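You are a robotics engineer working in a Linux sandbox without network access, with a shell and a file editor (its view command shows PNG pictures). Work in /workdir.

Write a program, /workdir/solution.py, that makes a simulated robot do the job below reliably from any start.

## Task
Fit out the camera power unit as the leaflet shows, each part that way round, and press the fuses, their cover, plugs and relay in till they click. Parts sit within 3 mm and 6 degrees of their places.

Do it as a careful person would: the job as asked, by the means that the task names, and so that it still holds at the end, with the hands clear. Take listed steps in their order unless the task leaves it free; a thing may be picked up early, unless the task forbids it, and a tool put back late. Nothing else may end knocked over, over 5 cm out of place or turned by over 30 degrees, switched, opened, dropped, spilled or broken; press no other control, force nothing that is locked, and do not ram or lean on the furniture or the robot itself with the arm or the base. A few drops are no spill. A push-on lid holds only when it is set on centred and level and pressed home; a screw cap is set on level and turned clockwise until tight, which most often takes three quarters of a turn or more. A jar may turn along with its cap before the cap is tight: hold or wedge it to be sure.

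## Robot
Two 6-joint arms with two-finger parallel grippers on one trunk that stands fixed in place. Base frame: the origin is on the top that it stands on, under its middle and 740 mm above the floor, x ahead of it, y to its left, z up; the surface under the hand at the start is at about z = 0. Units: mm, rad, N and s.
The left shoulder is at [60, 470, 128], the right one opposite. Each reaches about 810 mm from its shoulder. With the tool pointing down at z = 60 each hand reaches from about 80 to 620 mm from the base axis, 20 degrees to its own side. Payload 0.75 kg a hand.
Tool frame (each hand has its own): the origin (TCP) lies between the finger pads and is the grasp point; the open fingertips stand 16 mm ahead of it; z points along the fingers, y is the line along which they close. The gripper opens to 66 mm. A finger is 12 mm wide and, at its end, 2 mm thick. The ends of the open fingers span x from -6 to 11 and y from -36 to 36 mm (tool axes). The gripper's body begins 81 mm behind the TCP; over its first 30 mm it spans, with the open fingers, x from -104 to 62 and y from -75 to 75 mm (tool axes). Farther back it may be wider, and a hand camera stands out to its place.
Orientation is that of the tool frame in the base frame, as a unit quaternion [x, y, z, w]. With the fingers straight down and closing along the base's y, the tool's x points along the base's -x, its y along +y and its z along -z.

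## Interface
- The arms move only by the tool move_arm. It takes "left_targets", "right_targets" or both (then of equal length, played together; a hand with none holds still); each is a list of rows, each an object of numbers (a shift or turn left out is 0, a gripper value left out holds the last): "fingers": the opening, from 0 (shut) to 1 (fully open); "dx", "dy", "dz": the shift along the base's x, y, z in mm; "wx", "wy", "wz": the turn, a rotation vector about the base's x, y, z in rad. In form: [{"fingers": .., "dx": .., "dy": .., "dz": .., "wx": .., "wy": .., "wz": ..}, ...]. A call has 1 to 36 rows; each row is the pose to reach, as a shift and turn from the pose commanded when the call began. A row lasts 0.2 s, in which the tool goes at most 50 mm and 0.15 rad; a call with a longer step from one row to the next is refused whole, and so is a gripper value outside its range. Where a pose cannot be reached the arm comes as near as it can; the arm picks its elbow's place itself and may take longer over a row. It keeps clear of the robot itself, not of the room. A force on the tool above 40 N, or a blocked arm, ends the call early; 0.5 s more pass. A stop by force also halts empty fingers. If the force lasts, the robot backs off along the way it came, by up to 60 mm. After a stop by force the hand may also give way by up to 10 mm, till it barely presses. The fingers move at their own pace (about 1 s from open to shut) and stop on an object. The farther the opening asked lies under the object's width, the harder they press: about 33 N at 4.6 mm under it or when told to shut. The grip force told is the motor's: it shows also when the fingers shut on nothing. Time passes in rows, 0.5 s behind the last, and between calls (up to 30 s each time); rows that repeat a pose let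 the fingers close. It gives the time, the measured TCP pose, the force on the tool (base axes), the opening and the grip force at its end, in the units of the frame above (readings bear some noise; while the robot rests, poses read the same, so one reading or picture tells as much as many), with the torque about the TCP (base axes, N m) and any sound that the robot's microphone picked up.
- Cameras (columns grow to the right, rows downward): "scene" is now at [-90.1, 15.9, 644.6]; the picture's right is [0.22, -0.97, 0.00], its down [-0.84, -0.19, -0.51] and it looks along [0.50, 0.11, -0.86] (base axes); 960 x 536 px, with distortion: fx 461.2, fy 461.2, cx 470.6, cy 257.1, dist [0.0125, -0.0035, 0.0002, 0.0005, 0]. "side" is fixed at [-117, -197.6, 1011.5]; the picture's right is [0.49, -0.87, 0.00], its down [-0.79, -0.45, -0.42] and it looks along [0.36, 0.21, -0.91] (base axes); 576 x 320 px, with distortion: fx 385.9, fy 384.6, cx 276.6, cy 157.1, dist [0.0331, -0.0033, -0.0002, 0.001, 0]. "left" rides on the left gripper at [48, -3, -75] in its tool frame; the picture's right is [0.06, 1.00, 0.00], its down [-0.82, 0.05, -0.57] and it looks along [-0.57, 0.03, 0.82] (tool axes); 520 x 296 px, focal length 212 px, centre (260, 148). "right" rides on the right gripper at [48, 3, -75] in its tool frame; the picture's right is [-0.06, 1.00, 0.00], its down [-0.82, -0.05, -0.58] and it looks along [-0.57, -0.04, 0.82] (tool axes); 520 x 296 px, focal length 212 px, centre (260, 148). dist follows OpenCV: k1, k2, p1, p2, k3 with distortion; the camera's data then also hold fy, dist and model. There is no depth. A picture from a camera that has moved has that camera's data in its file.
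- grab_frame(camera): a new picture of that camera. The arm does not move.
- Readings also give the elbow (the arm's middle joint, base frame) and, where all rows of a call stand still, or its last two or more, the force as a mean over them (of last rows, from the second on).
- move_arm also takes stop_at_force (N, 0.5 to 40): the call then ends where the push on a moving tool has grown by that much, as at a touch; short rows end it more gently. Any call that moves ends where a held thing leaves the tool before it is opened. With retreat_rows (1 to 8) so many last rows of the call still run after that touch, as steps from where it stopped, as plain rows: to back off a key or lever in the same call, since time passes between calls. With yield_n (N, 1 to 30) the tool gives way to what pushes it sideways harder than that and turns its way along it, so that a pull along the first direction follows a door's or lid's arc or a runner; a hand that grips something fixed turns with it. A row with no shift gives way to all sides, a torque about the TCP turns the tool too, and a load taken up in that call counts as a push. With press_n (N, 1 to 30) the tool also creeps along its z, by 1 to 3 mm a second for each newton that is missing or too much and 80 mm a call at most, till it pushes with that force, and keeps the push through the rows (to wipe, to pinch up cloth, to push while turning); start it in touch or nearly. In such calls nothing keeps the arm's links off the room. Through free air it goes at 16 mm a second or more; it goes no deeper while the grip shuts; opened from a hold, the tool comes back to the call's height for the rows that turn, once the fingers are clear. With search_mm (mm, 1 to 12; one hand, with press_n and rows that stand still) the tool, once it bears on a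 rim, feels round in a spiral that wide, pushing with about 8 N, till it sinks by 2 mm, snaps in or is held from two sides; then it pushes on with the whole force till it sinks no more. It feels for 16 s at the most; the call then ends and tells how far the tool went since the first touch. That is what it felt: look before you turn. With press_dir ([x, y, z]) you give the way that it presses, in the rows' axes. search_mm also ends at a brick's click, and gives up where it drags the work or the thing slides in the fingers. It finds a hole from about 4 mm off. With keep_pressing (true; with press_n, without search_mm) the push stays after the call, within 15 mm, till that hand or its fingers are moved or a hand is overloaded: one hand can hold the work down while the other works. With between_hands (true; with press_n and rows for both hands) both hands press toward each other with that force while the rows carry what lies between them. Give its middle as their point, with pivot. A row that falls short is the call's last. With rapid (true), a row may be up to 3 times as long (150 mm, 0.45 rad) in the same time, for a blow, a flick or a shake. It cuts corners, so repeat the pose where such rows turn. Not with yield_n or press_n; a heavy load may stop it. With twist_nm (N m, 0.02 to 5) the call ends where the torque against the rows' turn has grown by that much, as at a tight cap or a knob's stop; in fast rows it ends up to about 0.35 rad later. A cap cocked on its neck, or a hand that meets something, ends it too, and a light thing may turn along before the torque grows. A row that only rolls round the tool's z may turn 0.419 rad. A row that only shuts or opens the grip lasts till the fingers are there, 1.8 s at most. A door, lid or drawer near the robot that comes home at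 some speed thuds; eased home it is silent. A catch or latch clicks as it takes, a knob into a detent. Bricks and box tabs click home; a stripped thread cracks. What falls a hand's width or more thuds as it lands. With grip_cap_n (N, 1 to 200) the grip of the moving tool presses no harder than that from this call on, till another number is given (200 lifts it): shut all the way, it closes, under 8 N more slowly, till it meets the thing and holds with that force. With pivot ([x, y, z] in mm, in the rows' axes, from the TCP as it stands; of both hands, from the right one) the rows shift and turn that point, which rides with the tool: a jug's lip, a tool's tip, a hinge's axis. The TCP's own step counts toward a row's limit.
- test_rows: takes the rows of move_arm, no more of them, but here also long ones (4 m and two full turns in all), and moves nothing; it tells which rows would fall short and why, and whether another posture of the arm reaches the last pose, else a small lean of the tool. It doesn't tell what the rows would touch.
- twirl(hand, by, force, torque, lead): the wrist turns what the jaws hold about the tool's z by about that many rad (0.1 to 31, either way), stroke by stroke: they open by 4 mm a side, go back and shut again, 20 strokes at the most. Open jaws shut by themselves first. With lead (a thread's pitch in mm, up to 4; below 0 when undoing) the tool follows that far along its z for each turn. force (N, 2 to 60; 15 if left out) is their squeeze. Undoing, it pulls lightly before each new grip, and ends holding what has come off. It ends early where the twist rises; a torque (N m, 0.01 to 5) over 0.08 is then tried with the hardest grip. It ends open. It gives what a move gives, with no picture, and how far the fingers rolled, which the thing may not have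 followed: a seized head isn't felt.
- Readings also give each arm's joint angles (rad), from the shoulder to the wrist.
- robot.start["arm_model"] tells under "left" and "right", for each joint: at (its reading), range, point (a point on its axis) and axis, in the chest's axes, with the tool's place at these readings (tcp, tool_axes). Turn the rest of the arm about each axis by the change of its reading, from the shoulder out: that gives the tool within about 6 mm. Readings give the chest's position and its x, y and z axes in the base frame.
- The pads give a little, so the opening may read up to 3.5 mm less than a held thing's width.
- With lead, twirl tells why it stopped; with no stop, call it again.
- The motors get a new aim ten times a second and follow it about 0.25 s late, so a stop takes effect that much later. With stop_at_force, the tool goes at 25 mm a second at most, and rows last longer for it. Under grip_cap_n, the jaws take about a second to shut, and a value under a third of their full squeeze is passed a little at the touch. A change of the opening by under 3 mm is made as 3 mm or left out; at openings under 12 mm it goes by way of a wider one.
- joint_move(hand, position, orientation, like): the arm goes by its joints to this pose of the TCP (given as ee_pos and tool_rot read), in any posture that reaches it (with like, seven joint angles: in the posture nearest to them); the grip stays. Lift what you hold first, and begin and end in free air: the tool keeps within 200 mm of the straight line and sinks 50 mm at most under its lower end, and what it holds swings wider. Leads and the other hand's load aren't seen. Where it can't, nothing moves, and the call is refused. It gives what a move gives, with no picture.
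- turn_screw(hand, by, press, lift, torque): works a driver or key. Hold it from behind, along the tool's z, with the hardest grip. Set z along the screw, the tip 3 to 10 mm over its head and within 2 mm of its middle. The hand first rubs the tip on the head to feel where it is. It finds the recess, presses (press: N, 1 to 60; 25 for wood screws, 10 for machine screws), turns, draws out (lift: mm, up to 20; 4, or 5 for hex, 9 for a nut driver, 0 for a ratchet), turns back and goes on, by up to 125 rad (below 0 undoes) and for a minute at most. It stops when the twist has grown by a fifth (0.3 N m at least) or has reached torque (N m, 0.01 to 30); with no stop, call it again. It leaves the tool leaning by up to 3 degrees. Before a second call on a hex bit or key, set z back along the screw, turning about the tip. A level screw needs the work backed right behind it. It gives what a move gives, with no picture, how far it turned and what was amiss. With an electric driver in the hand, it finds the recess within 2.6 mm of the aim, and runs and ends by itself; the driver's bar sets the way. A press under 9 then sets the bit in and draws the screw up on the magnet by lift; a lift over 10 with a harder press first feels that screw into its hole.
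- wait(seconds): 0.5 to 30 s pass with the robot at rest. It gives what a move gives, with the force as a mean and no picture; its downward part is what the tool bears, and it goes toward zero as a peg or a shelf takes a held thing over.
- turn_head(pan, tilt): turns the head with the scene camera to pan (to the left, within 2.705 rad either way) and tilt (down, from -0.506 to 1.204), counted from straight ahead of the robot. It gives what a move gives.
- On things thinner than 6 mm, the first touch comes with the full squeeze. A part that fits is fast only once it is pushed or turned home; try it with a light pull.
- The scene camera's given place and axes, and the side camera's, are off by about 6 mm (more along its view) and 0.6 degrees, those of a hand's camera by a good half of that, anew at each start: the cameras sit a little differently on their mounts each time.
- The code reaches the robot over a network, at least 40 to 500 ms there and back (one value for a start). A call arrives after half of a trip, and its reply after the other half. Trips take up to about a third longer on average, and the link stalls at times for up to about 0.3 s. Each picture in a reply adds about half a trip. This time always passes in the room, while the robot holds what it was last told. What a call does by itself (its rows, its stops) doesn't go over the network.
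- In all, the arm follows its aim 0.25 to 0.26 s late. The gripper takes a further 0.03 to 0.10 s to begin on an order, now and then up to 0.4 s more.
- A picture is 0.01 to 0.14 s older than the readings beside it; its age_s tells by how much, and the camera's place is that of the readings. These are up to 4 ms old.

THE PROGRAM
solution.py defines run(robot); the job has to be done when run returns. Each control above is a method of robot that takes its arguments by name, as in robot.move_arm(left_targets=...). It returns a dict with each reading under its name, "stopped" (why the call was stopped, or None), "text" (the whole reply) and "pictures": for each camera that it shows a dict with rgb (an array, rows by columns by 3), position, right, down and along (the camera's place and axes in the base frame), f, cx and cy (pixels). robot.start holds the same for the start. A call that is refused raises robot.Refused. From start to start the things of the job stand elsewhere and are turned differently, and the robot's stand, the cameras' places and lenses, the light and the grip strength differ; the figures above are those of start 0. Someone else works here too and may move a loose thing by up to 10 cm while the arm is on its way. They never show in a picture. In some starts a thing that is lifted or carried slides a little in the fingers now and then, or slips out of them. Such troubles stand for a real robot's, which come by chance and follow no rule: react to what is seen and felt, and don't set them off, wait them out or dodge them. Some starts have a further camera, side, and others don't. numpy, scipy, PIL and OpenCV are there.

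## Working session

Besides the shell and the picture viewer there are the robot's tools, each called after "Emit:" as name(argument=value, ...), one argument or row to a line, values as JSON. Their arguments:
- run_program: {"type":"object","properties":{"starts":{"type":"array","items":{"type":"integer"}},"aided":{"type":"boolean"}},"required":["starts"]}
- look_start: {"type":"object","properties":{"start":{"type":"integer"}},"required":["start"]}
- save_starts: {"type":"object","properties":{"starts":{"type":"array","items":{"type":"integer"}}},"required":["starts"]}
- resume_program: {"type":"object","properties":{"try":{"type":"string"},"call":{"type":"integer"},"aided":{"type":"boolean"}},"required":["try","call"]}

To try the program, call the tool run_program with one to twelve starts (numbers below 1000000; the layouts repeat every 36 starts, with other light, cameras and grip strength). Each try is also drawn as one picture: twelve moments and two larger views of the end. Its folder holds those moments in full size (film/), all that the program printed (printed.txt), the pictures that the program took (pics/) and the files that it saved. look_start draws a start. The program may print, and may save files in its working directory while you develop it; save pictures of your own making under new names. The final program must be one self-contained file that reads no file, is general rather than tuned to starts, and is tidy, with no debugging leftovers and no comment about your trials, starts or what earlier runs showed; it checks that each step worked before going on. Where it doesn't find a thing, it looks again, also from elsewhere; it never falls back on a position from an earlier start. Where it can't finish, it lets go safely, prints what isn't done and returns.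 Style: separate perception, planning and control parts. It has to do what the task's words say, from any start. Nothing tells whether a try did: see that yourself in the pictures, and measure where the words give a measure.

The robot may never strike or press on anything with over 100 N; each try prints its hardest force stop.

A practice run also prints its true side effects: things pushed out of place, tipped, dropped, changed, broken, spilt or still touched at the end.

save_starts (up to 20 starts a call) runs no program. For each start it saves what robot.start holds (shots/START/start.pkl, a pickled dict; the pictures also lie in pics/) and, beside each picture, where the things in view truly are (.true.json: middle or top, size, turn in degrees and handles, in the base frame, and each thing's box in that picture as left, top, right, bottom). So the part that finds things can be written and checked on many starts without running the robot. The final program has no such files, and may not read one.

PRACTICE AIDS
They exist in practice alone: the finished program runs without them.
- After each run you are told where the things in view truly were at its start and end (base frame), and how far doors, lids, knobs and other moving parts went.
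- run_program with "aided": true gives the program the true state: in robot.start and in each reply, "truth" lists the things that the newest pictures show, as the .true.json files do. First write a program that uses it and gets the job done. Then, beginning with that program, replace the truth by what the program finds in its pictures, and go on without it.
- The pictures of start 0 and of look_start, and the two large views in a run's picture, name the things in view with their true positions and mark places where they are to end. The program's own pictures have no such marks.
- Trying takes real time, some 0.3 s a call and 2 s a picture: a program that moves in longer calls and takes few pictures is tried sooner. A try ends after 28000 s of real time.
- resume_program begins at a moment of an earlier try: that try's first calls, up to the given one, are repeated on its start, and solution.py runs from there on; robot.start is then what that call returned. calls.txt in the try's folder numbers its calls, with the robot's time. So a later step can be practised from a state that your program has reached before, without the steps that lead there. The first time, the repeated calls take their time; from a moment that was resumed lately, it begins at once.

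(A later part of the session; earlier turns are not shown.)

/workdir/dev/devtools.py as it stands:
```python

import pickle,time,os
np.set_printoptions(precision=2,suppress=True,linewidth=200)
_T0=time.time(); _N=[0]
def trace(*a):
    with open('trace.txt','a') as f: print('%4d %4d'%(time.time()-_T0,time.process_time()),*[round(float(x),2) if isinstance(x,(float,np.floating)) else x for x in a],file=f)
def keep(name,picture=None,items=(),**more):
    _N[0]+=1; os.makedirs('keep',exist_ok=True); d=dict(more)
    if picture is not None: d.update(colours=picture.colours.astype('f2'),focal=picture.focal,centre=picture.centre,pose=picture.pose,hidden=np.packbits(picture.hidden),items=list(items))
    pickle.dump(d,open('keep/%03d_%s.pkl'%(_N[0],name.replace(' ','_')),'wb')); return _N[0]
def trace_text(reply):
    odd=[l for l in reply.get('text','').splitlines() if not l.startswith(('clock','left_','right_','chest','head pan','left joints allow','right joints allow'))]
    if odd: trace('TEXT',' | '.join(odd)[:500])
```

```bash
cd /workdir && ls && ls src dev runs && wc -l src/* && cat build.py && cat src/10_geometry.py src/20_kinematics.py
```

```text
build.py
dev
layouts.txt
pics
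runs
shots
solution.py
src
start0
truthlib.py
view
dev:
an1.py
an2.py
an3.py
an4.pkl
an4.py
an4b.pkl
an5.py
ba1.pkl
ba1.py
ba2.pkl
ba2.py
devtools.py
e5.py
e6.py
e7.py
ex1.py
ex2.py
ex3.py
ex4.py
ex_base.py
ex_view.py
fing.py
kin0.py
lib.py
mont.py
rect.py
t1.pkl
t1.py
track0.py

runs:
003_start2
004_start10
005_start10
006_start0
006_start3
006_start7
006_start8
007_start11
007_start15
007_start16
007_start19
007_start22
007_start9
008_start0
008_start1
008_start10
008_start11
008_start2
008_start3
008_start4
008_start5
008_start6
008_start7
008_start8
008_start9
009_start12
009_start13
010_start1
011_start13

src:
10_geometry.py
20_kinematics.py
30_shapes.py
40_vision.py
42_hand.py
60_control.py
   79 src/10_geometry.py
   84 src/20_kinematics.py
  112 src/30_shapes.py
  206 src/40_vision.py
   97 src/42_hand.py
  120 src/60_control.py
  698 total
import sys,glob,re
"""build.py [final | experiment-file]"""
mode=sys.argv[1] if len(sys.argv)>1 else 'dev'
text=''.join(open(f).read() for f in sorted(glob.glob('/workdir/src/[1-8]*.py')))
if mode=='final':
    text=''.join(l for l in text.splitlines(True) if not l.rstrip().endswith('#dev'))
else:
    text+=open('/workdir/dev/devtools.py').read()
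    if mode!='dev': text+=open(mode).read()
open('/workdir/solution.py','w').write(text.rstrip()+'\n'); compile(text,'solution.py','exec'); print(len(text.splitlines()),'lines')
"""Fits out the camera power unit: supply, battery, fuses, fuse cover, plugs and relay.

The file is made of five parts: geometry and models, perception, planning, control, and the job.
Lengths are in mm and angles in rad; a pose is a 4 x 4 matrix, in the base frame unless said otherwise.
"""
from dataclasses import dataclass, field

import cv2
import numpy as np
from scipy.optimize import least_squares
from scipy.spatial.transform import Rotation

cv2.setNumThreads(1)
DEG = np.pi / 180


# ======================================================================================
# Geometry and models
# ======================================================================================

def make_pose(position=(0, 0, 0), rotation=None):
    pose = np.eye(4)
    pose[:3, 3] = position
    if rotation is not None:
        pose[:3, :3] = rotation
    return pose


def shift(x=0.0, y=0.0, z=0.0):
    return make_pose((x, y, z))


def turn(axis, angle):
    """The turn about axis 0, 1 or 2, as a pose."""
    pose, (i, j) = np.eye(4), ((axis + 1) % 3, (axis + 2) % 3)
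    pose[i, i] = pose[j, j] = np.cos(angle)
    pose[j, i] = np.sin(angle)
    pose[i, j] = -pose[j, i]
    return pose


def inverse(pose):
    return make_pose(-pose[:3, :3].T @ pose[:3, 3], pose[:3, :3].T)


def apply(pose, points):
    return np.asarray(points, float) @ pose[:3, :3].T + pose[:3, 3]


def moved(pose, step):
    """The pose after a shift and a turn about its own origin, both in base axes."""
    return make_pose(pose[:3, 3] + step[:3], cv2.Rodrigues(np.array(step[3:], float))[0] @ pose[:3, :3])


def step_between(start, end):
    """The step with which `moved` takes start to end."""
    return np.r_[end[:3, 3] - start[:3, 3], Rotation.from_matrix(end[:3, :3] @ start[:3, :3].T).as_rotvec()]


def heading(vector):
    return np.arctan2(vector[1], vector[0])


def unit(vector):
    return vector / np.maximum(np.linalg.norm(vector, axis=-1, keepdims=True), 1e-9)


def skew(v):
    return np.array([[0, -v[2], v[1]], [v[2], 0, -v[0]], [-v[1], v[0], 0]])


def belief(shifts, turns, axes=np.eye(3)):
    """The information matrix of a pose that is known to these deviations along and about the axes."""
    frame = np.kron(np.eye(2), axes)
    return frame @ np.diag(1 / np.r_[np.ones(3) * shifts, np.ones(3) * turns] ** 2) @ frame.T


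DOWN = turn(1, np.pi)


JOINT_LIMITS = np.array([[-3.05, 3.05], [-1.8, 1.22], [0.035, 3.1], [-3.05, 3.05], [-1.83, 2.19], [-3.05, 3.05]])
UPPER_ARM, FOREARM, HAND = np.array([59.55, 0.0, 300.0]), 300.0, 199.74
FLANGE = turn(1, np.pi / 2)


class Kinematics:
    """One arm: where its motors say the tool is, and where the tool truly is once the errors are known.

    The errors are six joint offsets, the give of four joints under gravity, a step of the
    tool on the wrist and a step of the arm's foot.
    """

    ERROR_SIZES = np.r_[0.03, 0.03, 0.03, 0.06, 0.05, 0.06, 0.001, 0.002, 0.008, 0.008,
                        1.0, 1.0, 1.5, 0.006, 0.006, 0.006, 1.0, 1.0, 1.0, 0.002, 0.002, 0.002]
    USUAL_ERRORS = np.r_[np.zeros(6), 0.0, -0.002, -0.007, -0.005, np.zeros(12)]

    def __init__(self, side):
        self.sign = -1 if side == "left" else 1
        self.foot = shift(60.0, -470.0 * self.sign, 127.9)
        along, right = unit(np.array([-0.575, -0.0342 * self.sign, 0.8175])), np.array([-0.06 * self.sign, 0.998, 0.0])
        right = unit(right - along * (right @ along))
        self.read_mount = make_pose((48.0, 2.8 * self.sign, -74.9 + 0.6 * (self.sign > 0)),
                                    np.c_[right, np.cross(along, right), along])
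        self.mount = self.read_mount
        self.errors = self.USUAL_ERRORS

    def frames(self, q):
        """The poses of the six joints and of the tool."""
        steps = (turn(2, self.sign * q[0]), turn(1, q[1]), shift(*UPPER_ARM) @ turn(1, q[2] - np.pi / 2),
                 shift(FOREARM) @ turn(0, self.sign * q[3]), turn(1, q[4]), turn(0, self.sign * q[5]),
                 shift(HAND) @ FLANGE)
        frames = [self.foot @ steps[0]]
        for step in steps[1:]:
            frames.append(frames[-1] @ step)
        return frames

    def read_pose(self, q):
        return self.frames(q)[-1]

    def jacobian(self, q):
        frames = np.array(self.frames(q))
        axes = frames[range(6), :3, (2, 1, 1, 0, 1, 0)] * np.array([self.sign, 1, 1, self.sign, 1, self.sign])[:, None]
        return np.c_[np.cross(axes, frames[6, :3, 3] - frames[:6, :3, 3]), axes].T

    def read_joints(self, pose):
        """The joint angles, elbow up and wrist bent down, at which this pose is read; None out of reach."""
        wrist = pose[:3, 3] - HAND * pose[:3, 2] - self.foot[:3, 3]
        reach, upper, crook = np.linalg.norm(wrist), np.linalg.norm(UPPER_ARM), np.arctan2(UPPER_ARM[0], UPPER_ARM[2])
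        if not 20 < reach < upper + FOREARM:
            return None
        shoulder = np.arccos(wrist[2] / reach) - crook
        shoulder -= np.arccos((upper ** 2 + reach ** 2 - FOREARM ** 2) / (2 * upper * reach))
        elbow = np.pi + crook - np.arccos((upper ** 2 + FOREARM ** 2 - reach ** 2) / (2 * upper * FOREARM))
        hand = (turn(2, heading(wrist)) @ turn(1, shoulder + elbow - np.pi / 2)).T @ pose @ FLANGE.T
        return np.array([self.sign * heading(wrist), shoulder, elbow, self.sign * np.arctan2(hand[1, 0], -hand[2, 0]),
                         np.arccos(np.clip(hand[0, 0], -1, 1)), self.sign * np.arctan2(hand[0, 1], hand[0, 2])])

    @staticmethod
    def weight_torques(q):
        """About what gravity puts on each joint, in N m."""
        slope = q[1] + q[2] - np.pi / 2
        to_elbow, to_wrist = 0.3 * np.sin(q[1]) + 0.06 * np.cos(q[1]), 0.3 * np.cos(slope)
        hand = 0.79 * (np.cos(slope) * np.cos(q[4]) - np.sin(slope) * np.cos(q[3]) * np.sin(q[4]))
        roll = -0.79 * np.cos(slope) * np.sin(q[3]) * np.sin(q[4])
        pitch = 0.79 * (np.cos(slope) * np.cos(q[3]) * np.cos(q[4]) - np.sin(slope) * np.sin(q[4]))
        return np.array([0.0, 23.3 * to_elbow + 13.7 * to_wrist + hand, 13.7 * to_wrist + hand, roll, pitch, 0.0])

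    def _joint_errors(self, q, errors):
        return errors[:6] + np.r_[0, errors[6:10], 0] * self.weight_torques(q)

    def true_pose(self, q, errors=None):
        errors = self.errors if errors is None else errors
        arm = inverse(self.foot) @ self.read_pose(q + self._joint_errors(q, errors))
        return moved(self.foot, errors[16:]) @ arm @ moved(np.eye(4), errors[10:16])

    def true_joints(self, pose):
        """The joint readings at which the tool truly has this pose; None out of reach."""
        arm = inverse(moved(self.foot, self.errors[16:])) @ pose @ inverse(moved(np.eye(4), self.errors[10:16]))
        q = self.read_joints(self.foot @ arm)
        if q is None:
            return None
        return q - self._joint_errors(q - self._joint_errors(q, self.errors), self.errors)
```

```bash
cd /workdir && cat src/30_shapes.py src/40_vision.py
```

```text
TABLE, WHITE, STEEL, BLACK = (185, 185, 185), (235, 235, 232), (190, 188, 178), (62, 62, 64)
GREEN, ORANGE, BLUE, RED = (70, 180, 85), (235, 120, 35), (50, 100, 205), (215, 45, 45)
FUSE_COLOURS = {"purple": (140, 70, 195), "pink": (235, 120, 165), "orange": (235, 140, 50), "red": RED}
OPPONENT = np.array([[0.2, 0.2, 0.2], [0.7, -0.7, 0.0], [0.4, 0.4, -0.8]])


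class Shape:
    """A thing as a set of coloured boxes, with points spread along the boxes' edges."""

    def __init__(self, boxes, spacing=3.0):
        self.low, self.high, colours = (np.array(column, float) for column in zip(*boxes))
        self.colours = colours @ OPPONENT.T
        self.bounds = np.array([self.low.min(0), self.high.max(0)])
        self.centre, self.size = self.bounds.mean(0), self.bounds[1] - self.bounds[0]
        self.corners = self.bounds[np.indices((2, 2, 2)).reshape(3, -1).T, range(3)]
        points, tangents = [], []
        for low, high in zip(self.low, self.high):
            size = high - low
            for axis in np.flatnonzero(size > 3):
                count = max(1, round((size[axis] - 2) / (spacing * (1 + size[axis] / 40))))
                length, (i, j) = (size[axis] - 2) / count, ((axis + 1) % 3, (axis + 2) % 3)
                for u in {high[i], low[i] if size[i] > 0.3 else high[i]}:
                    for v in {high[j], low[j] if size[j] > 0.3 else high[j]}:
                        line = np.empty((count, 3))
                        line[:, i], line[:, j], line[:, axis] = u, v, low[axis] + 1 + (np.arange(count) + 0.5) * length
                        points.append(line)
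                        tangents.append(np.tile(np.eye(3)[axis] * length / 2, (count, 1)))
        self.points, self.tangents = np.vstack(points), np.vstack(tangents)

    def cast(self, origin, rays):
        """For each ray: how far it gets, the box that it meets and the axis of that face."""
        slopes = (1 / np.where(abs(rays) < 1e-9, 1e-9, rays)).astype("f4").T[:, :, None]
        first = slopes * (self.low - origin).astype("f4").T[:, None]
        second = slopes * (self.high - origin).astype("f4").T[:, None]
        entries = np.minimum(first, second)
        depth = entries.max(0)
        depth[(depth > np.maximum(first, second).min(0)) | (depth < 0)] = np.inf
        each, nearest = np.arange(len(rays)), depth.argmin(1)
        return depth[each, nearest], nearest, entries[:, each, nearest].argmax(0)


def box(x, y, size_x, size_y, bottom, top, colour):
    return [((x - size_x / 2, y - size_y / 2, bottom), (x + size_x / 2, y + size_y / 2, top), colour)]


def pocket(x, y, size_x, size_y, wall, bottom, floor, top, colour):
    boxes = box(x, y, size_x, size_y, bottom, floor, np.multiply(colour, 0.85))
    for side in (-0.5, 0.5):
        boxes += box(x + side * (size_x + wall), y, wall, size_y + 2 * wall, bottom, top, colour)
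        boxes += box(x, y + side * (size_y + wall), size_x, wall, bottom, top, colour)
    return boxes


CHANNELS = (91.0, 57.0, 23.0, -11.0)


def chassis_shape():
    board = 10.5
    boxes = pocket(0, 0, 194, 244, 3, 0, 5.6, 18, (222, 220, 210)) + box(-41, 0, 97.6, 229.6, 9, board, (45, 125, 65))
    boxes += pocket(56.1, 60, 52.7, 99.6, 4.1, 5, 8, 16, BLACK) + pocket(56.1, -60, 43.6, 97.4, 4.1, 5, 8, 16, BLACK)
    boxes += pocket(-30, -76, 28.7, 28.7, 3.5, board, 14.1, 22.4, BLACK)
    boxes += box(-28, 40, 3, 126, board, 22.6, BLACK) + box(-4, 40, 3, 126, board, 22.6, BLACK)
    boxes += box(-16, 40, 21, 124, board, 12.6, (35, 35, 35))
    ends = [103.0] + [y + side for y in CHANNELS for side in (3.1, -3.1)] + [-23.0]
    for left, right in zip(ends[::2], ends[1::2]):
        boxes += box(-16, (left + right) / 2, 21, left - right, board, 22.6, BLACK)
    for y, colour in zip(CHANNELS, FUSE_COLOURS.values()):
        boxes += box(-42, y, 12.9, 22.9, board, board + 0.1, colour)
        boxes += pocket(-66, y, 9.8, 15.1, 2.6, board, 12.6, 20.6, (95, 195, 105))
    return Shape(boxes, 3.6)


def stand_shape():
    boxes = box(0, 0, 110, 160, 0, 6, (215, 165, 115))
    return Shape(boxes + box(-22, 0, 27, 150, 6, 15, (135, 137, 140)) + box(30, 0, 17, 150, 6, 15, (135, 137, 140)))


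def fuse_shape(colour):
    boxes = box(0, 0, 5, 19, 6.5, 19, colour) + box(0, 0, 5.1, 2.9, 11.5, 17, np.add(colour, WHITE) / 2)
    return Shape(boxes + box(0, -4.6, 0.8, 5.2, 0, 6.5, STEEL) + box(0, 4.6, 0.8, 5.2, 0, 6.5, STEEL), 2.0)


def plug_shape():
    boxes = box(0, 0, 9, 14, 0, 8, GREEN) + box(0, 0, 12, 16, 8, 22, GREEN)
    for y in (-3.8, 3.8):
        boxes += box(0, y, 4, 4.5, 22, 22.1, (30, 30, 30))
        boxes += box(-4, y, 2.5, 4.5, 22, 23, ORANGE) + box(4, y, 2.5, 4.5, 22, 23, ORANGE)
    return Shape(boxes, 2.0)


def relay_shape():
    boxes = box(0, 0, 28, 28, 0, 36, BLUE) + box(0, 0, 28.1, 28.1, 11.6, 12.4, (15, 20, 40))
    return Shape(boxes + box(0, 0, 14, 14, 36, 36.1, WHITE), 2.5)


def supply_shape():
    boxes = box(-8, 0, 83, 52, 0, 34, WHITE) + box(41.5, 0, 16, 52, 0, 16, WHITE)
    return Shape(boxes + box(-8, 0, 74, 44, 34, 34.1, (165, 165, 162)) + box(41.5, 3, 13, 42, 16, 27, ORANGE))


def battery_shape():
    boxes = box(0, 0, 97, 43, 0, 52, BLACK) + box(0, -21.5, 80, 0.2, 10, 42, WHITE)
    return Shape(boxes + box(39, -12, 13, 13, 52, 52.2, RED) + box(39, 12, 13, 13, 52, 52.2, BLUE))


def cover_shape():
    return Shape(box(0, 0, 133, 34, 0, 28, (125, 150, 170)))


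CHASSIS, STAND = chassis_shape(), stand_shape()


# ======================================================================================
# Perception
# ======================================================================================

class Picture:
    """A picture without distortion, as brightness and two colour differences that are zero on the table."""

    def __init__(self, colours, focal, centre, pose, hidden=None):
        self.colours, self.focal, self.centre, self.pose = colours, focal, centre, pose
        self.hidden = np.zeros(colours.shape[:2], bool) if hidden is None else hidden

    @classmethod
    def develop(cls, shot):
        rgb, centre = np.asarray(shot["rgb"], "f4"), np.array([shot["cx"], shot["cy"]]) - 0.5
        if shot.get("dist") is not None:
            lens = np.array([[shot["f"], 0, centre[0]], [0, shot.get("fy", shot["f"]), centre[1]], [0, 0, 1]])
            pinhole = np.array([[shot["f"], 0, centre[0]], [0, shot["f"], centre[1]], [0, 0, 1]])
            rgb = cv2.undistort(rgb, lens, np.array(shot["dist"], float), None, pinhole)
        pixels = rgb[::3, ::3].reshape(-1, 3)
        grey = (pixels.min(1) > 0.72 * pixels.max(1)) & (pixels.min(1) > 90) & (pixels.max(1) < 252)
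        if grey.sum() > 200:
            pixels = pixels[grey]
            pixels = pixels[pixels.sum(1) >= np.median(pixels.sum(1))]
            tint = np.median(pixels / pixels.mean(1, keepdims=True), axis=0)
            rgb = np.minimum(rgb / tint, 255 / tint.max())
        axes = Rotation.from_matrix(np.c_[shot["right"], shot["down"], shot["along"]]).as_matrix()
        return cls((rgb @ OPPONENT.T).astype("f4"), shot["f"], centre, make_pose(shot["position"], axes))

    def project(self, points):
        """The pixels and depths of points."""
        local = (np.asarray(points, float) - self.pose[:3, 3]) @ self.pose[:3, :3]
        return local[..., :2] / np.maximum(local[..., 2:], 1) * self.focal + self.centre, local[..., 2]

    def rays(self, pixels):
        slopes = (np.asarray(pixels, float) - self.centre) / self.focal
        return slopes @ self.pose[:3, :2].T + self.pose[:3, 2]

    def point_at(self, pixels, height):
        """Where the rays of these pixels come down to a height."""
        rays = self.rays(pixels)
        return self.pose[:3, 3] + rays * (height - self.pose[2, 3]) / np.minimum(rays[..., 2:], -1e-3)

    def shows(self, points, margin=3):
        pixels, depth = self.project(points)
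        limit = np.array(self.hidden.shape[::-1]) - 1
        inside = (depth > 20) & np.all((pixels >= margin) & (pixels <= limit - margin), axis=-1)
        pixels = np.clip(np.round(pixels), 0, limit).astype(int)
        return inside & ~self.hidden[pixels[..., 1], pixels[..., 0]]

    def sample(self, pixels, image=None):
        image = self.colours if image is None else image
        values = cv2.remap(image, pixels.reshape(len(pixels), -1, 2).astype("f4"), None, cv2.INTER_LINEAR,
                           borderMode=cv2.BORDER_REPLICATE)
        return values.reshape(pixels.shape[:-1] + image.shape[2:])

    def crop(self, pixel, half, zoom):
        """The square of 2 * half + 1 pixels round a pixel, after zooming; what is hidden looks like table."""
        offsets = np.arange(-half, half + 1) / zoom
        grid = pixel + np.stack(np.meshgrid(offsets, offsets), -1)
        source = cv2.GaussianBlur(self.colours, (0, 0), 0.45 / zoom) if zoom < 0.8 else self.colours
        colours = self.sample(grid, source)
        hidden = self.sample(grid, np.pad(self.hidden[1:-1, 1:-1], 1, constant_values=True).astype("f4")) > 0.5
        if not hidden.all():
            colours[hidden] = np.percentile(colours[~hidden, 0], 60), 0, 0
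        return Picture(colours, self.focal * zoom, (self.centre - pixel) * zoom + half, self.pose, hidden)

    def render(self, shape, pose, pixels):
        """The depths and colours that a thing on the table would give these pixels."""
        depth, hit, face = shape.cast(apply(inverse(pose), self.pose[:3, 3]), self.rays(pixels) @ pose[:3, :3])
        colours = shape.colours[hit] * (0.42 + 0.58 * abs(pose[2, face]))[:, None]
        colours[np.isinf(depth)] = OPPONENT @ TABLE
        return depth, colours

    def slopes(self, pose, points, normals):
        """How far the points' pixels go along the normals, for each part of a step of the thing's pose."""
        pixels, depth = self.project(points)
        sideways = np.c_[normals * self.focal, -np.sum(normals * (pixels - self.centre), 1)] / depth[:, None]
        sideways = sideways @ self.pose[:3, :3].T
        return np.c_[sideways, np.cross(points - pose[:3, 3], sideways)]


def match_looks(picture, shape, poses, reach, width=44):
    """Draws the thing at each pose and slides it by up to reach over the picture: (likeness, pose), best first."""
    pixel, depth = picture.project(np.mean([apply(pose, shape.centre) for pose in poses], axis=0))
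    scale = picture.focal / max(depth, 50)
    zoom = min(2.0, width / (np.linalg.norm(shape.size) * scale))
    slide = int(reach * scale * zoom) + 2
    view = picture.crop(pixel, width + slide, zoom)
    found = []
    for pose in poses:
        corners = view.project(apply(pose, shape.corners))[0]
        low = np.clip(corners.min(0) - 3, slide, 2 * width + slide - 4).astype(int)
        high = np.clip(corners.max(0) + 5, low + 4, 2 * width + slide + 1).astype(int)
        grid = np.stack(np.meshgrid(np.arange(low[0], high[0]), np.arange(low[1], high[1])), -1)
        depth, colours = view.render(shape, pose, grid.reshape(-1, 2))
        drawing = cv2.GaussianBlur(colours.reshape(grid.shape[:2] + (3,)).astype("f4"), (0, 0), 0.6 * max(1, zoom))
        outline = cv2.dilate(np.isfinite(depth).reshape(grid.shape[:2]).astype("f4"), np.ones((7, 7)))
        window = view.colours[low[1] - slide:high[1] + slide, low[0] - slide:high[0] + slide]
        scores = cv2.matchTemplate(window, drawing, cv2.TM_CCOEFF_NORMED, mask=outline)
        _, score, _, best = cv2.minMaxLoc(np.nan_to_num(scores, nan=-1, posinf=-1, neginf=-1))
        centre = apply(pose, shape.centre)
        pixel, depth = view.project(centre)
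        ray = view.rays(pixel + best - slide)
        level = ray[2] < -0.35 * np.linalg.norm(ray)
        there = view.point_at(pixel + best - slide, centre[2]) if level else view.pose[:3, 3] + ray * depth
        found.append((score, shift(*(there - centre)) @ pose))
    return sorted(found, key=lambda match: -match[0])


@dataclass
class Edges:
    """Points of a thing's edges in one picture, the way across each, and the change of colour that way."""
    points: np.ndarray
    normals: np.ndarray
    tangents: np.ndarray
    contrasts: np.ndarray


def expected_edges(picture, shape, pose, cluttered=False):
    points = apply(pose, shape.points)
    keep = np.flatnonzero(picture.shows(points))
    pixels, depth = picture.project(points[keep])
    front = picture.render(shape, pose, pixels)[0] > depth - 0.5
    keep, pixels = keep[front], pixels[front]
    tangents = picture.project(points[keep] + shape.tangents[keep] @ pose[:3, :3].T)[0] - pixels
    normals = unit(tangents[:, ::-1] * [1, -1])
    depths, colours = zip(*(picture.render(shape, pose, pixels + normals * gap) for gap in (-1.8, -0.25, 0.25, 1.8)))
    if cluttered and len(keep):
        for depth, colour, gap in zip(depths, colours, (-3, -3, 3, 3)):
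            colour[np.isinf(depth)] = picture.sample(pixels + normals * gap)[np.isinf(depth)]
    before, contrast, after = np.linalg.norm(np.diff(colours, axis=0), axis=2)
    good = (contrast > 9) & (np.maximum(before, after) < 0.35 * contrast) & (np.linalg.norm(tangents, axis=1) > 0.7)
    return Edges(shape.points[keep[good]], normals[good], tangents[good], (colours[2] - colours[1])[good])


def find_edges(picture, pixels, edges, reach):
    """Looks across each expected edge: where the picture's own edge is, and how strong."""
    offsets = np.arange(-reach - 1.5, reach + 1.51, 0.5)
    across = offsets[:, None, None] * edges.normals[:, None, None]
    along = np.linspace(-0.9, 0.9, 5)[:, None] * edges.tangents[:, None, None]
    profile = np.einsum("noac,nc->no", picture.sample(pixels[:, None, None] + across + along), unit(edges.contrasts)) / 5
    rise = (profile[:, 4:] - profile[:, :-4] + profile[:, 3:-1] - profile[:, 1:-3]) / 3
    peaks = (rise[:, 1:-1] > rise[:, :-2]) & (rise[:, 1:-1] >= rise[:, 2:])
    enough = 0.5 * np.linalg.norm(edges.contrasts, axis=1, keepdims=True)
    scores = np.where(peaks, np.minimum(rise[:, 1:-1], enough) * np.exp(-1.4 * (offsets[3:-3] / reach) ** 2), -1)
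    each, best = np.arange(len(pixels)), scores.argmax(1)
    before, peak, after = (rise[each, best + i] for i in range(3))
    offset = offsets[3:-3][best] + np.clip(0.25 * (before - after) / np.minimum(before - 2 * peak + after, -1e-6), -0.5, 0.5)
    return pixels + edges.normals * offset[:, None], np.where(scores.max(1) > 0, peak, 0)


@dataclass
class Fit:
    pose: np.ndarray
    information: np.ndarray = field(default_factory=lambda: np.zeros((6, 6)))
    share: float = 0.0
    count: int = 0


def fit_edges(pictures, shape, pose, prior, reaches=(4, 3, 2, 2), cluttered=False, expect=expected_edges):
    """Moves the thing till its edges lie on those of the pictures; share tells how many of them then do."""
    start, fit = pose, Fit(pose)
    for reach in reaches:
        seen = []
        for picture in pictures:
            edges = expect(picture, shape, pose, cluttered)
            if len(edges.points):
                seen.append((picture, edges, *find_edges(picture, picture.project(apply(pose, edges.points))[0], edges, reach)))
        if not seen:
            return Fit(start)
        strength = np.concatenate([entry[3] for entry in seen])
        for _ in range(4):
            misses, slopes = [], []
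            for picture, edges, pixels, _ in seen:
                points = apply(pose, edges.points)
                misses.append(np.sum((pixels - picture.project(points)[0]) * edges.normals, 1))
                slopes.append(picture.slopes(pose, points, edges.normals))
            misses, slopes = np.concatenate(misses), np.vstack(slopes)
            weights = 4 * strength ** 2 / (strength ** 2 + 36) / (1 + (misses / (0.35 * reach)) ** 2) ** 2
            information = slopes.T @ (slopes * weights[:, None])
            pose = moved(pose, np.linalg.solve(information + prior,
                                               slopes.T @ (weights * misses) - prior @ step_between(start, pose)))
        agree = (abs(misses) < 0.8) & (strength > 3)
        fit = Fit(pose, information, float(agree.mean()), int(agree.sum()))
    return fit


def slide_edges(picture, shape, pose, reach, rolls=(0.0,)):
    """The pose after the slide and roll of the whole picture, by up to reach pixels, that suits the edges best."""
    edges = expected_edges(picture, shape, pose)
    if len(edges.points) < 10:
        return pose
    pixels, depth = picture.project(apply(pose, edges.points))
    smooth, steps = cv2.GaussianBlur(picture.colours, (0, 0), 1.8), np.arange(-reach, reach + 1, 3.0)
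    slides, enough = np.stack(np.meshgrid(steps, steps), -1).reshape(-1, 2), 0.3 * np.linalg.norm(edges.contrasts, axis=1) + 7
    options = []
    for roll in rolls:
        rolled = picture.centre + (pixels - picture.centre) @ turn(2, roll)[:2, :2].T
        ahead, behind = (picture.sample((rolled + gap * edges.normals)[:, None] + slides, smooth) for gap in (2, -2))
        scores = np.tanh(np.einsum("nsc,nc->ns", ahead - behind, unit(edges.contrasts)) / enough[:, None]).sum(0)
        options.append((scores.max(), roll, *slides[scores.argmax()]))
    _, roll, right, down = max(options)
    step = shift(*np.multiply((right, down), np.median(depth) / picture.focal)) @ turn(2, roll)
    return picture.pose @ step @ inverse(picture.pose) @ pose
```

```bash
cd /workdir && cat src/42_hand.py src/60_control.py dev/lib.py dev/devtools.py; ls src/0* 2>/dev/null
```

```text
FINGER_OUTLINE = np.array([[-18.0, 4.6, -30.0], [-1.4, -0.05, 15.0], [8.6, 0.2, 15.8], [15.3, 17.6, -20.0]])
FINGER_BULK = (np.array([[-27.0, 7.0, -55.0], [18.0, 24.0, -36.0], [22.0, 5.0, -36.0], [20.0, 30.0, -55.0]]),
               np.array([[x, y, z] for x, z in ((23.0, -38.0), (30.0, -52.0), (-27.0, -55.0), (10.0, -70.0)) for y in (7, 36)]))


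def both_fingers(points, gap):
    return [(points + [0, gap / 2, 0]) * [1, side, 1] for side in (-1, 1)]


def finger_edges(picture, gap, pose, cluttered=False):
    points, tangents, sides = [], [], []
    for side, outline in zip((-1, 1), both_fingers(FINGER_OUTLINE, gap)):
        for start, end, shares in zip(outline, outline[1:], (np.linspace(0.1, 0.93, 14), np.linspace(0.25, 0.75, 6),
                                                              np.linspace(0.06, 0.9, 14))):
            points += [start + (end - start) * share for share in shares]
            tangents += [unit(end - start)] * len(shares)
            sides += [side] * len(shares)
    points = np.array(points)
    tangents = picture.project(apply(pose, points + tangents))[0] - picture.project(apply(pose, points))[0]
    normals = unit(tangents[:, ::-1] * [1, -1]) * np.array(sides)[:, None]
    return Edges(points, normals, tangents, np.tile([90.0, 0, 0], (len(points), 1)))


def find_mount(pictures, gap, read_mount):
    """Where the camera sits on the tool, from the open fingers, which stand still while all else blurs away."""
    still = Picture(np.mean([picture.colours for picture in pictures], axis=0), pictures[0].focal, pictures[0].centre, read_mount)
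    steps = np.mgrid[-14:15, -10:11, -12:13:3].reshape(3, -1).T @ read_mount[:3, :3].T
    edges = finger_edges(still, gap, np.eye(4))
    pixels = still.project(edges.points + steps[:, None])[0]
    rise = still.sample(pixels + 3 * edges.normals)[..., 0] - still.sample(pixels - 3 * edges.normals)[..., 0]
    start = shift(*steps[np.tanh(rise / 25).sum(1).argmax()])
    fit = fit_edges([still], gap, start, belief(6, 0.006), (8, 5, 3, 3), expect=finger_edges)
    return inverse(fit.pose) @ read_mount if fit.share > 0.6 else read_mount


def finger_mask(picture, mount, gap):
    mask = np.zeros(picture.hidden.shape, "u1")
    own = Picture(picture.colours, picture.focal, picture.centre, mount)
    for piece in (np.r_[FINGER_OUTLINE, FINGER_BULK[0]], FINGER_BULK[1]):
        for points in both_fingers(piece, gap):
            cv2.fillConvexPoly(mask, cv2.convexHull(np.round(own.project(points)[0]).astype("i4")), 1)
    return cv2.dilate(mask, np.ones((5, 5))) > 0


def solve_errors(kinematics, sightings, chassis):
    """The arm's errors and the chassis' pose that explain (joints, chassis from the camera, its spread) best."""
    def misses(unknown):
        errors, place = kinematics.USUAL_ERRORS + unknown[3:] * kinematics.ERROR_SIZES, place_of(unknown)
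        return np.array([weigh @ step_between(place, kinematics.true_pose(q, errors) @ kinematics.mount @ seen)
                         for q, seen, weigh in sightings])

    def place_of(unknown):
        return moved(chassis, np.r_[unknown[:2] * 12, 0, 0, 0, unknown[2] * 0.03])

    def robust(unknown):
        each = misses(unknown)
        sizes = np.sum(each ** 2, axis=1, keepdims=True) + 1e-9
        return np.r_[(each * np.sqrt(20 * np.log1p(sizes / 20) / sizes)).ravel(), unknown]

    start = np.r_[np.zeros(3), (kinematics.errors - kinematics.USUAL_ERRORS) / kinematics.ERROR_SIZES]
    start = least_squares(lambda unknown: np.r_[misses(unknown).ravel(), unknown], start, method="lm", max_nfev=80).x
    best = least_squares(robust, start, method="lm", max_nfev=160).x
    return kinematics.USUAL_ERRORS + best[3:] * kinematics.ERROR_SIZES, place_of(best), np.linalg.norm(misses(best), axis=1)


def sighting(picture, fit):
    """The chassis from the camera, and the weights of a miss: the fit's own spread and that of the arm."""
    lever = np.eye(6)
    lever[:3, 3:] = -skew(fit.pose[:3, 3] - picture.pose[:3, 3])
    spread = 3 * np.linalg.inv(fit.information + belief(30, 0.2)) + lever @ np.linalg.inv(belief(0.3, 0.0015)) @ lever.T
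    return inverse(picture.pose) @ fit.pose, np.linalg.cholesky(np.linalg.inv(spread)).T


def calibrate(kinematics, shots, gap, chassis):
    """Finds the camera's mount and the arm's errors from (joints, picture) pairs; gives the chassis' pose or None."""
    kinematics.mount = find_mount([picture for _, picture in shots], gap, kinematics.read_mount)
    kept = []
    for reach, rolls in ((42, np.linspace(-0.12, 0.12, 9)), (9, (0.0,)), (0, (0.0,))):
        sightings = []
        for q, picture in shots:
            picture.pose = kinematics.true_pose(q) @ kinematics.mount
            picture.hidden = finger_mask(picture, kinematics.mount, gap)
            start = slide_edges(picture, CHASSIS, chassis, reach, rolls)
            fit = fit_edges([picture], CHASSIS, start, belief(15, 0.08), (9, 6, 4, 3, 2, 2) if reach > 9 else (4, 3, 2, 2))
            if fit.share > 0.6 and fit.count > 80:
                sightings.append((q, *sighting(picture, fit)))
            trace("  view", reach, round(fit.share, 2), fit.count)  #dev
        if not sightings:
            return None
        kinematics.errors, chassis, misses = solve_errors(kinematics, sightings, chassis)
        kept = misses[misses < 6]
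        trace("calibration", reach, misses.round(1))  #dev
        if len(kept) == len(shots):
            break
    return chassis if len(kept) >= 3 else None


# ======================================================================================
# Control
# ======================================================================================

FULL_GAP = 66.0


class Friction:
    """Each joint trails its command: it rests `sag` past it, less `play` in the way that it last moved."""

    DRIFT = np.array([0.001, 0.006, 0.004, 0.003, 0.003, 0.001])

    def __init__(self):
        self.state = np.c_[np.zeros(6), [0.003, 0.018, 0.009, 0.004, 0.0055, 0.004]]
        self.doubt = np.array([np.diag([size, size / 2]) ** 2 for size in self.DRIFT])

    def sag(self, q):
        usual = np.array([0, -0.005, 0.006, 0, 0.001, 0]) + [0, 0.0032, 0, 0.022, 0.005, 0] * Kinematics.weight_torques(q)
        return usual + self.state[:, 0]

    def command(self, q, ways):
        return q - self.sag(q) + ways * self.state[:, 1]

    def forget(self, amount):
        self.doubt += np.array([np.diag([size, size / 3]) ** 2 for size in self.DRIFT * min(amount + 0.08, 1.5)])

    def learn(self, miss, ways):
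        for joint in np.flatnonzero(ways):
            slope = np.array([1.0, -ways[joint]])
            gain = self.doubt[joint] @ slope / (slope @ self.doubt[joint] @ slope + 0.0005 ** 2)
            self.state[joint] += gain * np.clip(miss[joint], -0.03, 0.03)
            self.doubt[joint] -= np.outer(gain, slope @ self.doubt[joint])
        self.state[:, 1] = np.clip(self.state[:, 1], 0.001, 0.03)


class Arm:
    """Moves one arm along paths of joint readings, with the joints' friction made up for."""

    def __init__(self, robot, side):
        self.robot, self.side = robot, side
        self.kinematics, self.friction = Kinematics(side), Friction()
        self.note(robot.start)
        self.aim = self.read_pose

    def note(self, reply):
        self.reply = reply
        trace_text(reply)  #dev
        self.read_pose = make_pose(reply[f"{self.side}_ee_pos"], Rotation.from_quat(reply[f"{self.side}_tool_rot"]).as_matrix())
        self.q = self.kinematics.read_joints(self.read_pose)
        self.gap = reply[f"{self.side}_finger_gap"]
        self.force = np.array(reply[f"{self.side}_wrist_force"])

    @property
    def pose(self):
        return self.kinematics.true_pose(self.q)

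    def look(self):
        """A picture from the hand, placed where the camera truly is, and the joint readings that go with it."""
        picture = Picture.develop(self.robot.grab_frame(camera=self.side)["pictures"][self.side])
        q = self.kinematics.read_joints(picture.pose @ inverse(self.kinematics.read_mount))
        picture.pose = self.kinematics.true_pose(q) @ self.kinematics.mount
        picture.hidden = finger_mask(picture, self.kinematics.mount, self.gap)
        return q, picture

    def send(self, commands, gap=None, **options):
        """Plays joint commands as rows; False where the arm was stopped or fell short."""
        aims = [self.aim]
        for command in commands:
            start, step = aims[-1], step_between(aims[-1], self.kinematics.read_pose(command))
            parts = int(max(np.linalg.norm(step[:3]) / 48, np.linalg.norm(step[3:]) / 0.145)) + 1
            aims += [moved(start, step * (part + 1) / parts) for part in range(parts)]
        aims, self.heard = aims[1:], ""
        while aims:
            rows = []
            while aims and len(rows) < 36 and np.linalg.norm((step := step_between(self.aim, aims[0]))[3:]) < 2.8:
                last = aims.pop(0)
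                rows.append(dict(zip(("dx", "dy", "dz", "wx", "wy", "wz"), step.tolist())))
                if gap is not None:
                    rows[-1]["fingers"] = float(np.clip(gap / FULL_GAP, 0, 1))
            self.note(self.robot.move_arm(**{f"{self.side}_targets": rows}, **options))
            self.aim, self.heard = last, self.heard + self.reply["text"]
            if self.reply["stopped"] or "out of reach" in self.reply["text"]:
                trace("STOP", self.side, self.reply["stopped"], self.reply["text"][:300])  #dev
                self.aim = self.read_pose
                return False
        return True

    def follow(self, path, gap=None, free=True, **options):
        """Goes through the joint readings, a row each, and comes to rest with the joints at ease."""
        anchor, ways, commands = self.q.copy(), np.zeros(6), []
        self.friction.forget(abs(path[-1] - self.q).max())
        for q in path:
            moving = abs(q - anchor) > 0.0004
            ways[moving], anchor[moving] = np.sign(q - anchor)[moving], q[moving]
            commands.append(self.friction.command(q, ways))
            if len(commands) == 1:
                commands.insert(0, self.friction.command(self.q, ways))
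        done = self.send(commands + commands[-1:] * 2 + [self.friction.command(path[-1], 0)], gap, **options)
        if done and free:
            self.friction.learn(self.q - path[-1], ways)
        return done

    def line(self, end, speed=20.0):
        """The joint readings along a straight move that slows down toward its end; speed is per row."""
        start = self.pose
        step = step_between(start, end)
        rows = int(1.4 * max(np.linalg.norm(step[:3]) / speed, np.linalg.norm(step[3:]) * 300 / speed)) + 2
        return [self.kinematics.true_joints(moved(start, step * share)) for share in eased(rows)]

    def move(self, end, speed=20.0, **options):
        return self.follow(self.line(end, speed), **options)

    def set_gap(self, gap, **options):
        return self.send([self.friction.command(self.q, 0)] * 2, gap, **options)


def eased(rows):
    return (1 - np.cos(np.linspace(0, np.pi, rows + 1)[1:])) / 2

import glob,pickle,sys,os,time,json
sys.path.insert(0,'/workdir/dev'); sys.path.insert(0,'/workdir')
from mont import mont
VERBOSE=[True]
def trace(*a):
    if VERBOSE[0]: print(*a)
def keep(*a,**k): pass
for _f in sorted(glob.glob('/workdir/src/[1-8]*.py')): exec(compile(open(_f).read(),_f,'exec'))
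np.set_printoptions(precision=2,suppress=True,linewidth=200)
def rgb(p): return np.clip(p.colours@np.linalg.inv(OPPONENT).T,0,255).astype('u1')[:,:,::-1]
def draw(p,items,s=2,mask=False,im=None):
    im=cv2.resize(rgb(p) if im is None else im,None,fx=s,fy=s,interpolation=cv2.INTER_CUBIC)
    if mask:
        c=cv2.findContours(cv2.resize(p.hidden.astype('u1'),None,fx=s,fy=s),cv2.RETR_LIST,cv2.CHAIN_APPROX_SIMPLE)[0]; cv2.drawContours(im,c,-1,(0,255,255),1)
    for sh,T in items:
        e=expected_edges(p,sh,T); uv=p.project(apply(T,e.points))[0]
        for a,b in zip(uv-e.tangents*.6,uv+e.tangents*.6): cv2.line(im,tuple(np.int32(((a+.5)*s-.5)*16)),tuple(np.int32(((b+.5)*s-.5)*16)),(255,0,255),1,cv2.LINE_AA,4)
    return im
def trace_text(r): pass

import pickle,time,os
np.set_printoptions(precision=2,suppress=True,linewidth=200)
_T0=time.time(); _N=[0]
def trace(*a):
    with open('trace.txt','a') as f: print('%4d %4d'%(time.time()-_T0,time.process_time()),*[round(float(x),2) if isinstance(x,(float,np.floating)) else x for x in a],file=f)
def keep(name,picture=None,items=(),**more):
    _N[0]+=1; os.makedirs('keep',exist_ok=True); d=dict(more)
    if picture is not None: d.update(colours=picture.colours.astype('f2'),focal=picture.focal,centre=picture.centre,pose=picture.pose,hidden=np.packbits(picture.hidden),items=list(items))
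    pickle.dump(d,open('keep/%03d_%s.pkl'%(_N[0],name.replace(' ','_')),'wb')); return _N[0]
def trace_text(reply):
    odd=[l for l in reply.get('text','').splitlines() if not l.startswith(('clock','left_','right_','chest','head pan','left joints allow','right joints allow'))]
    if odd: trace('TEXT',' | '.join(odd)[:500])
```

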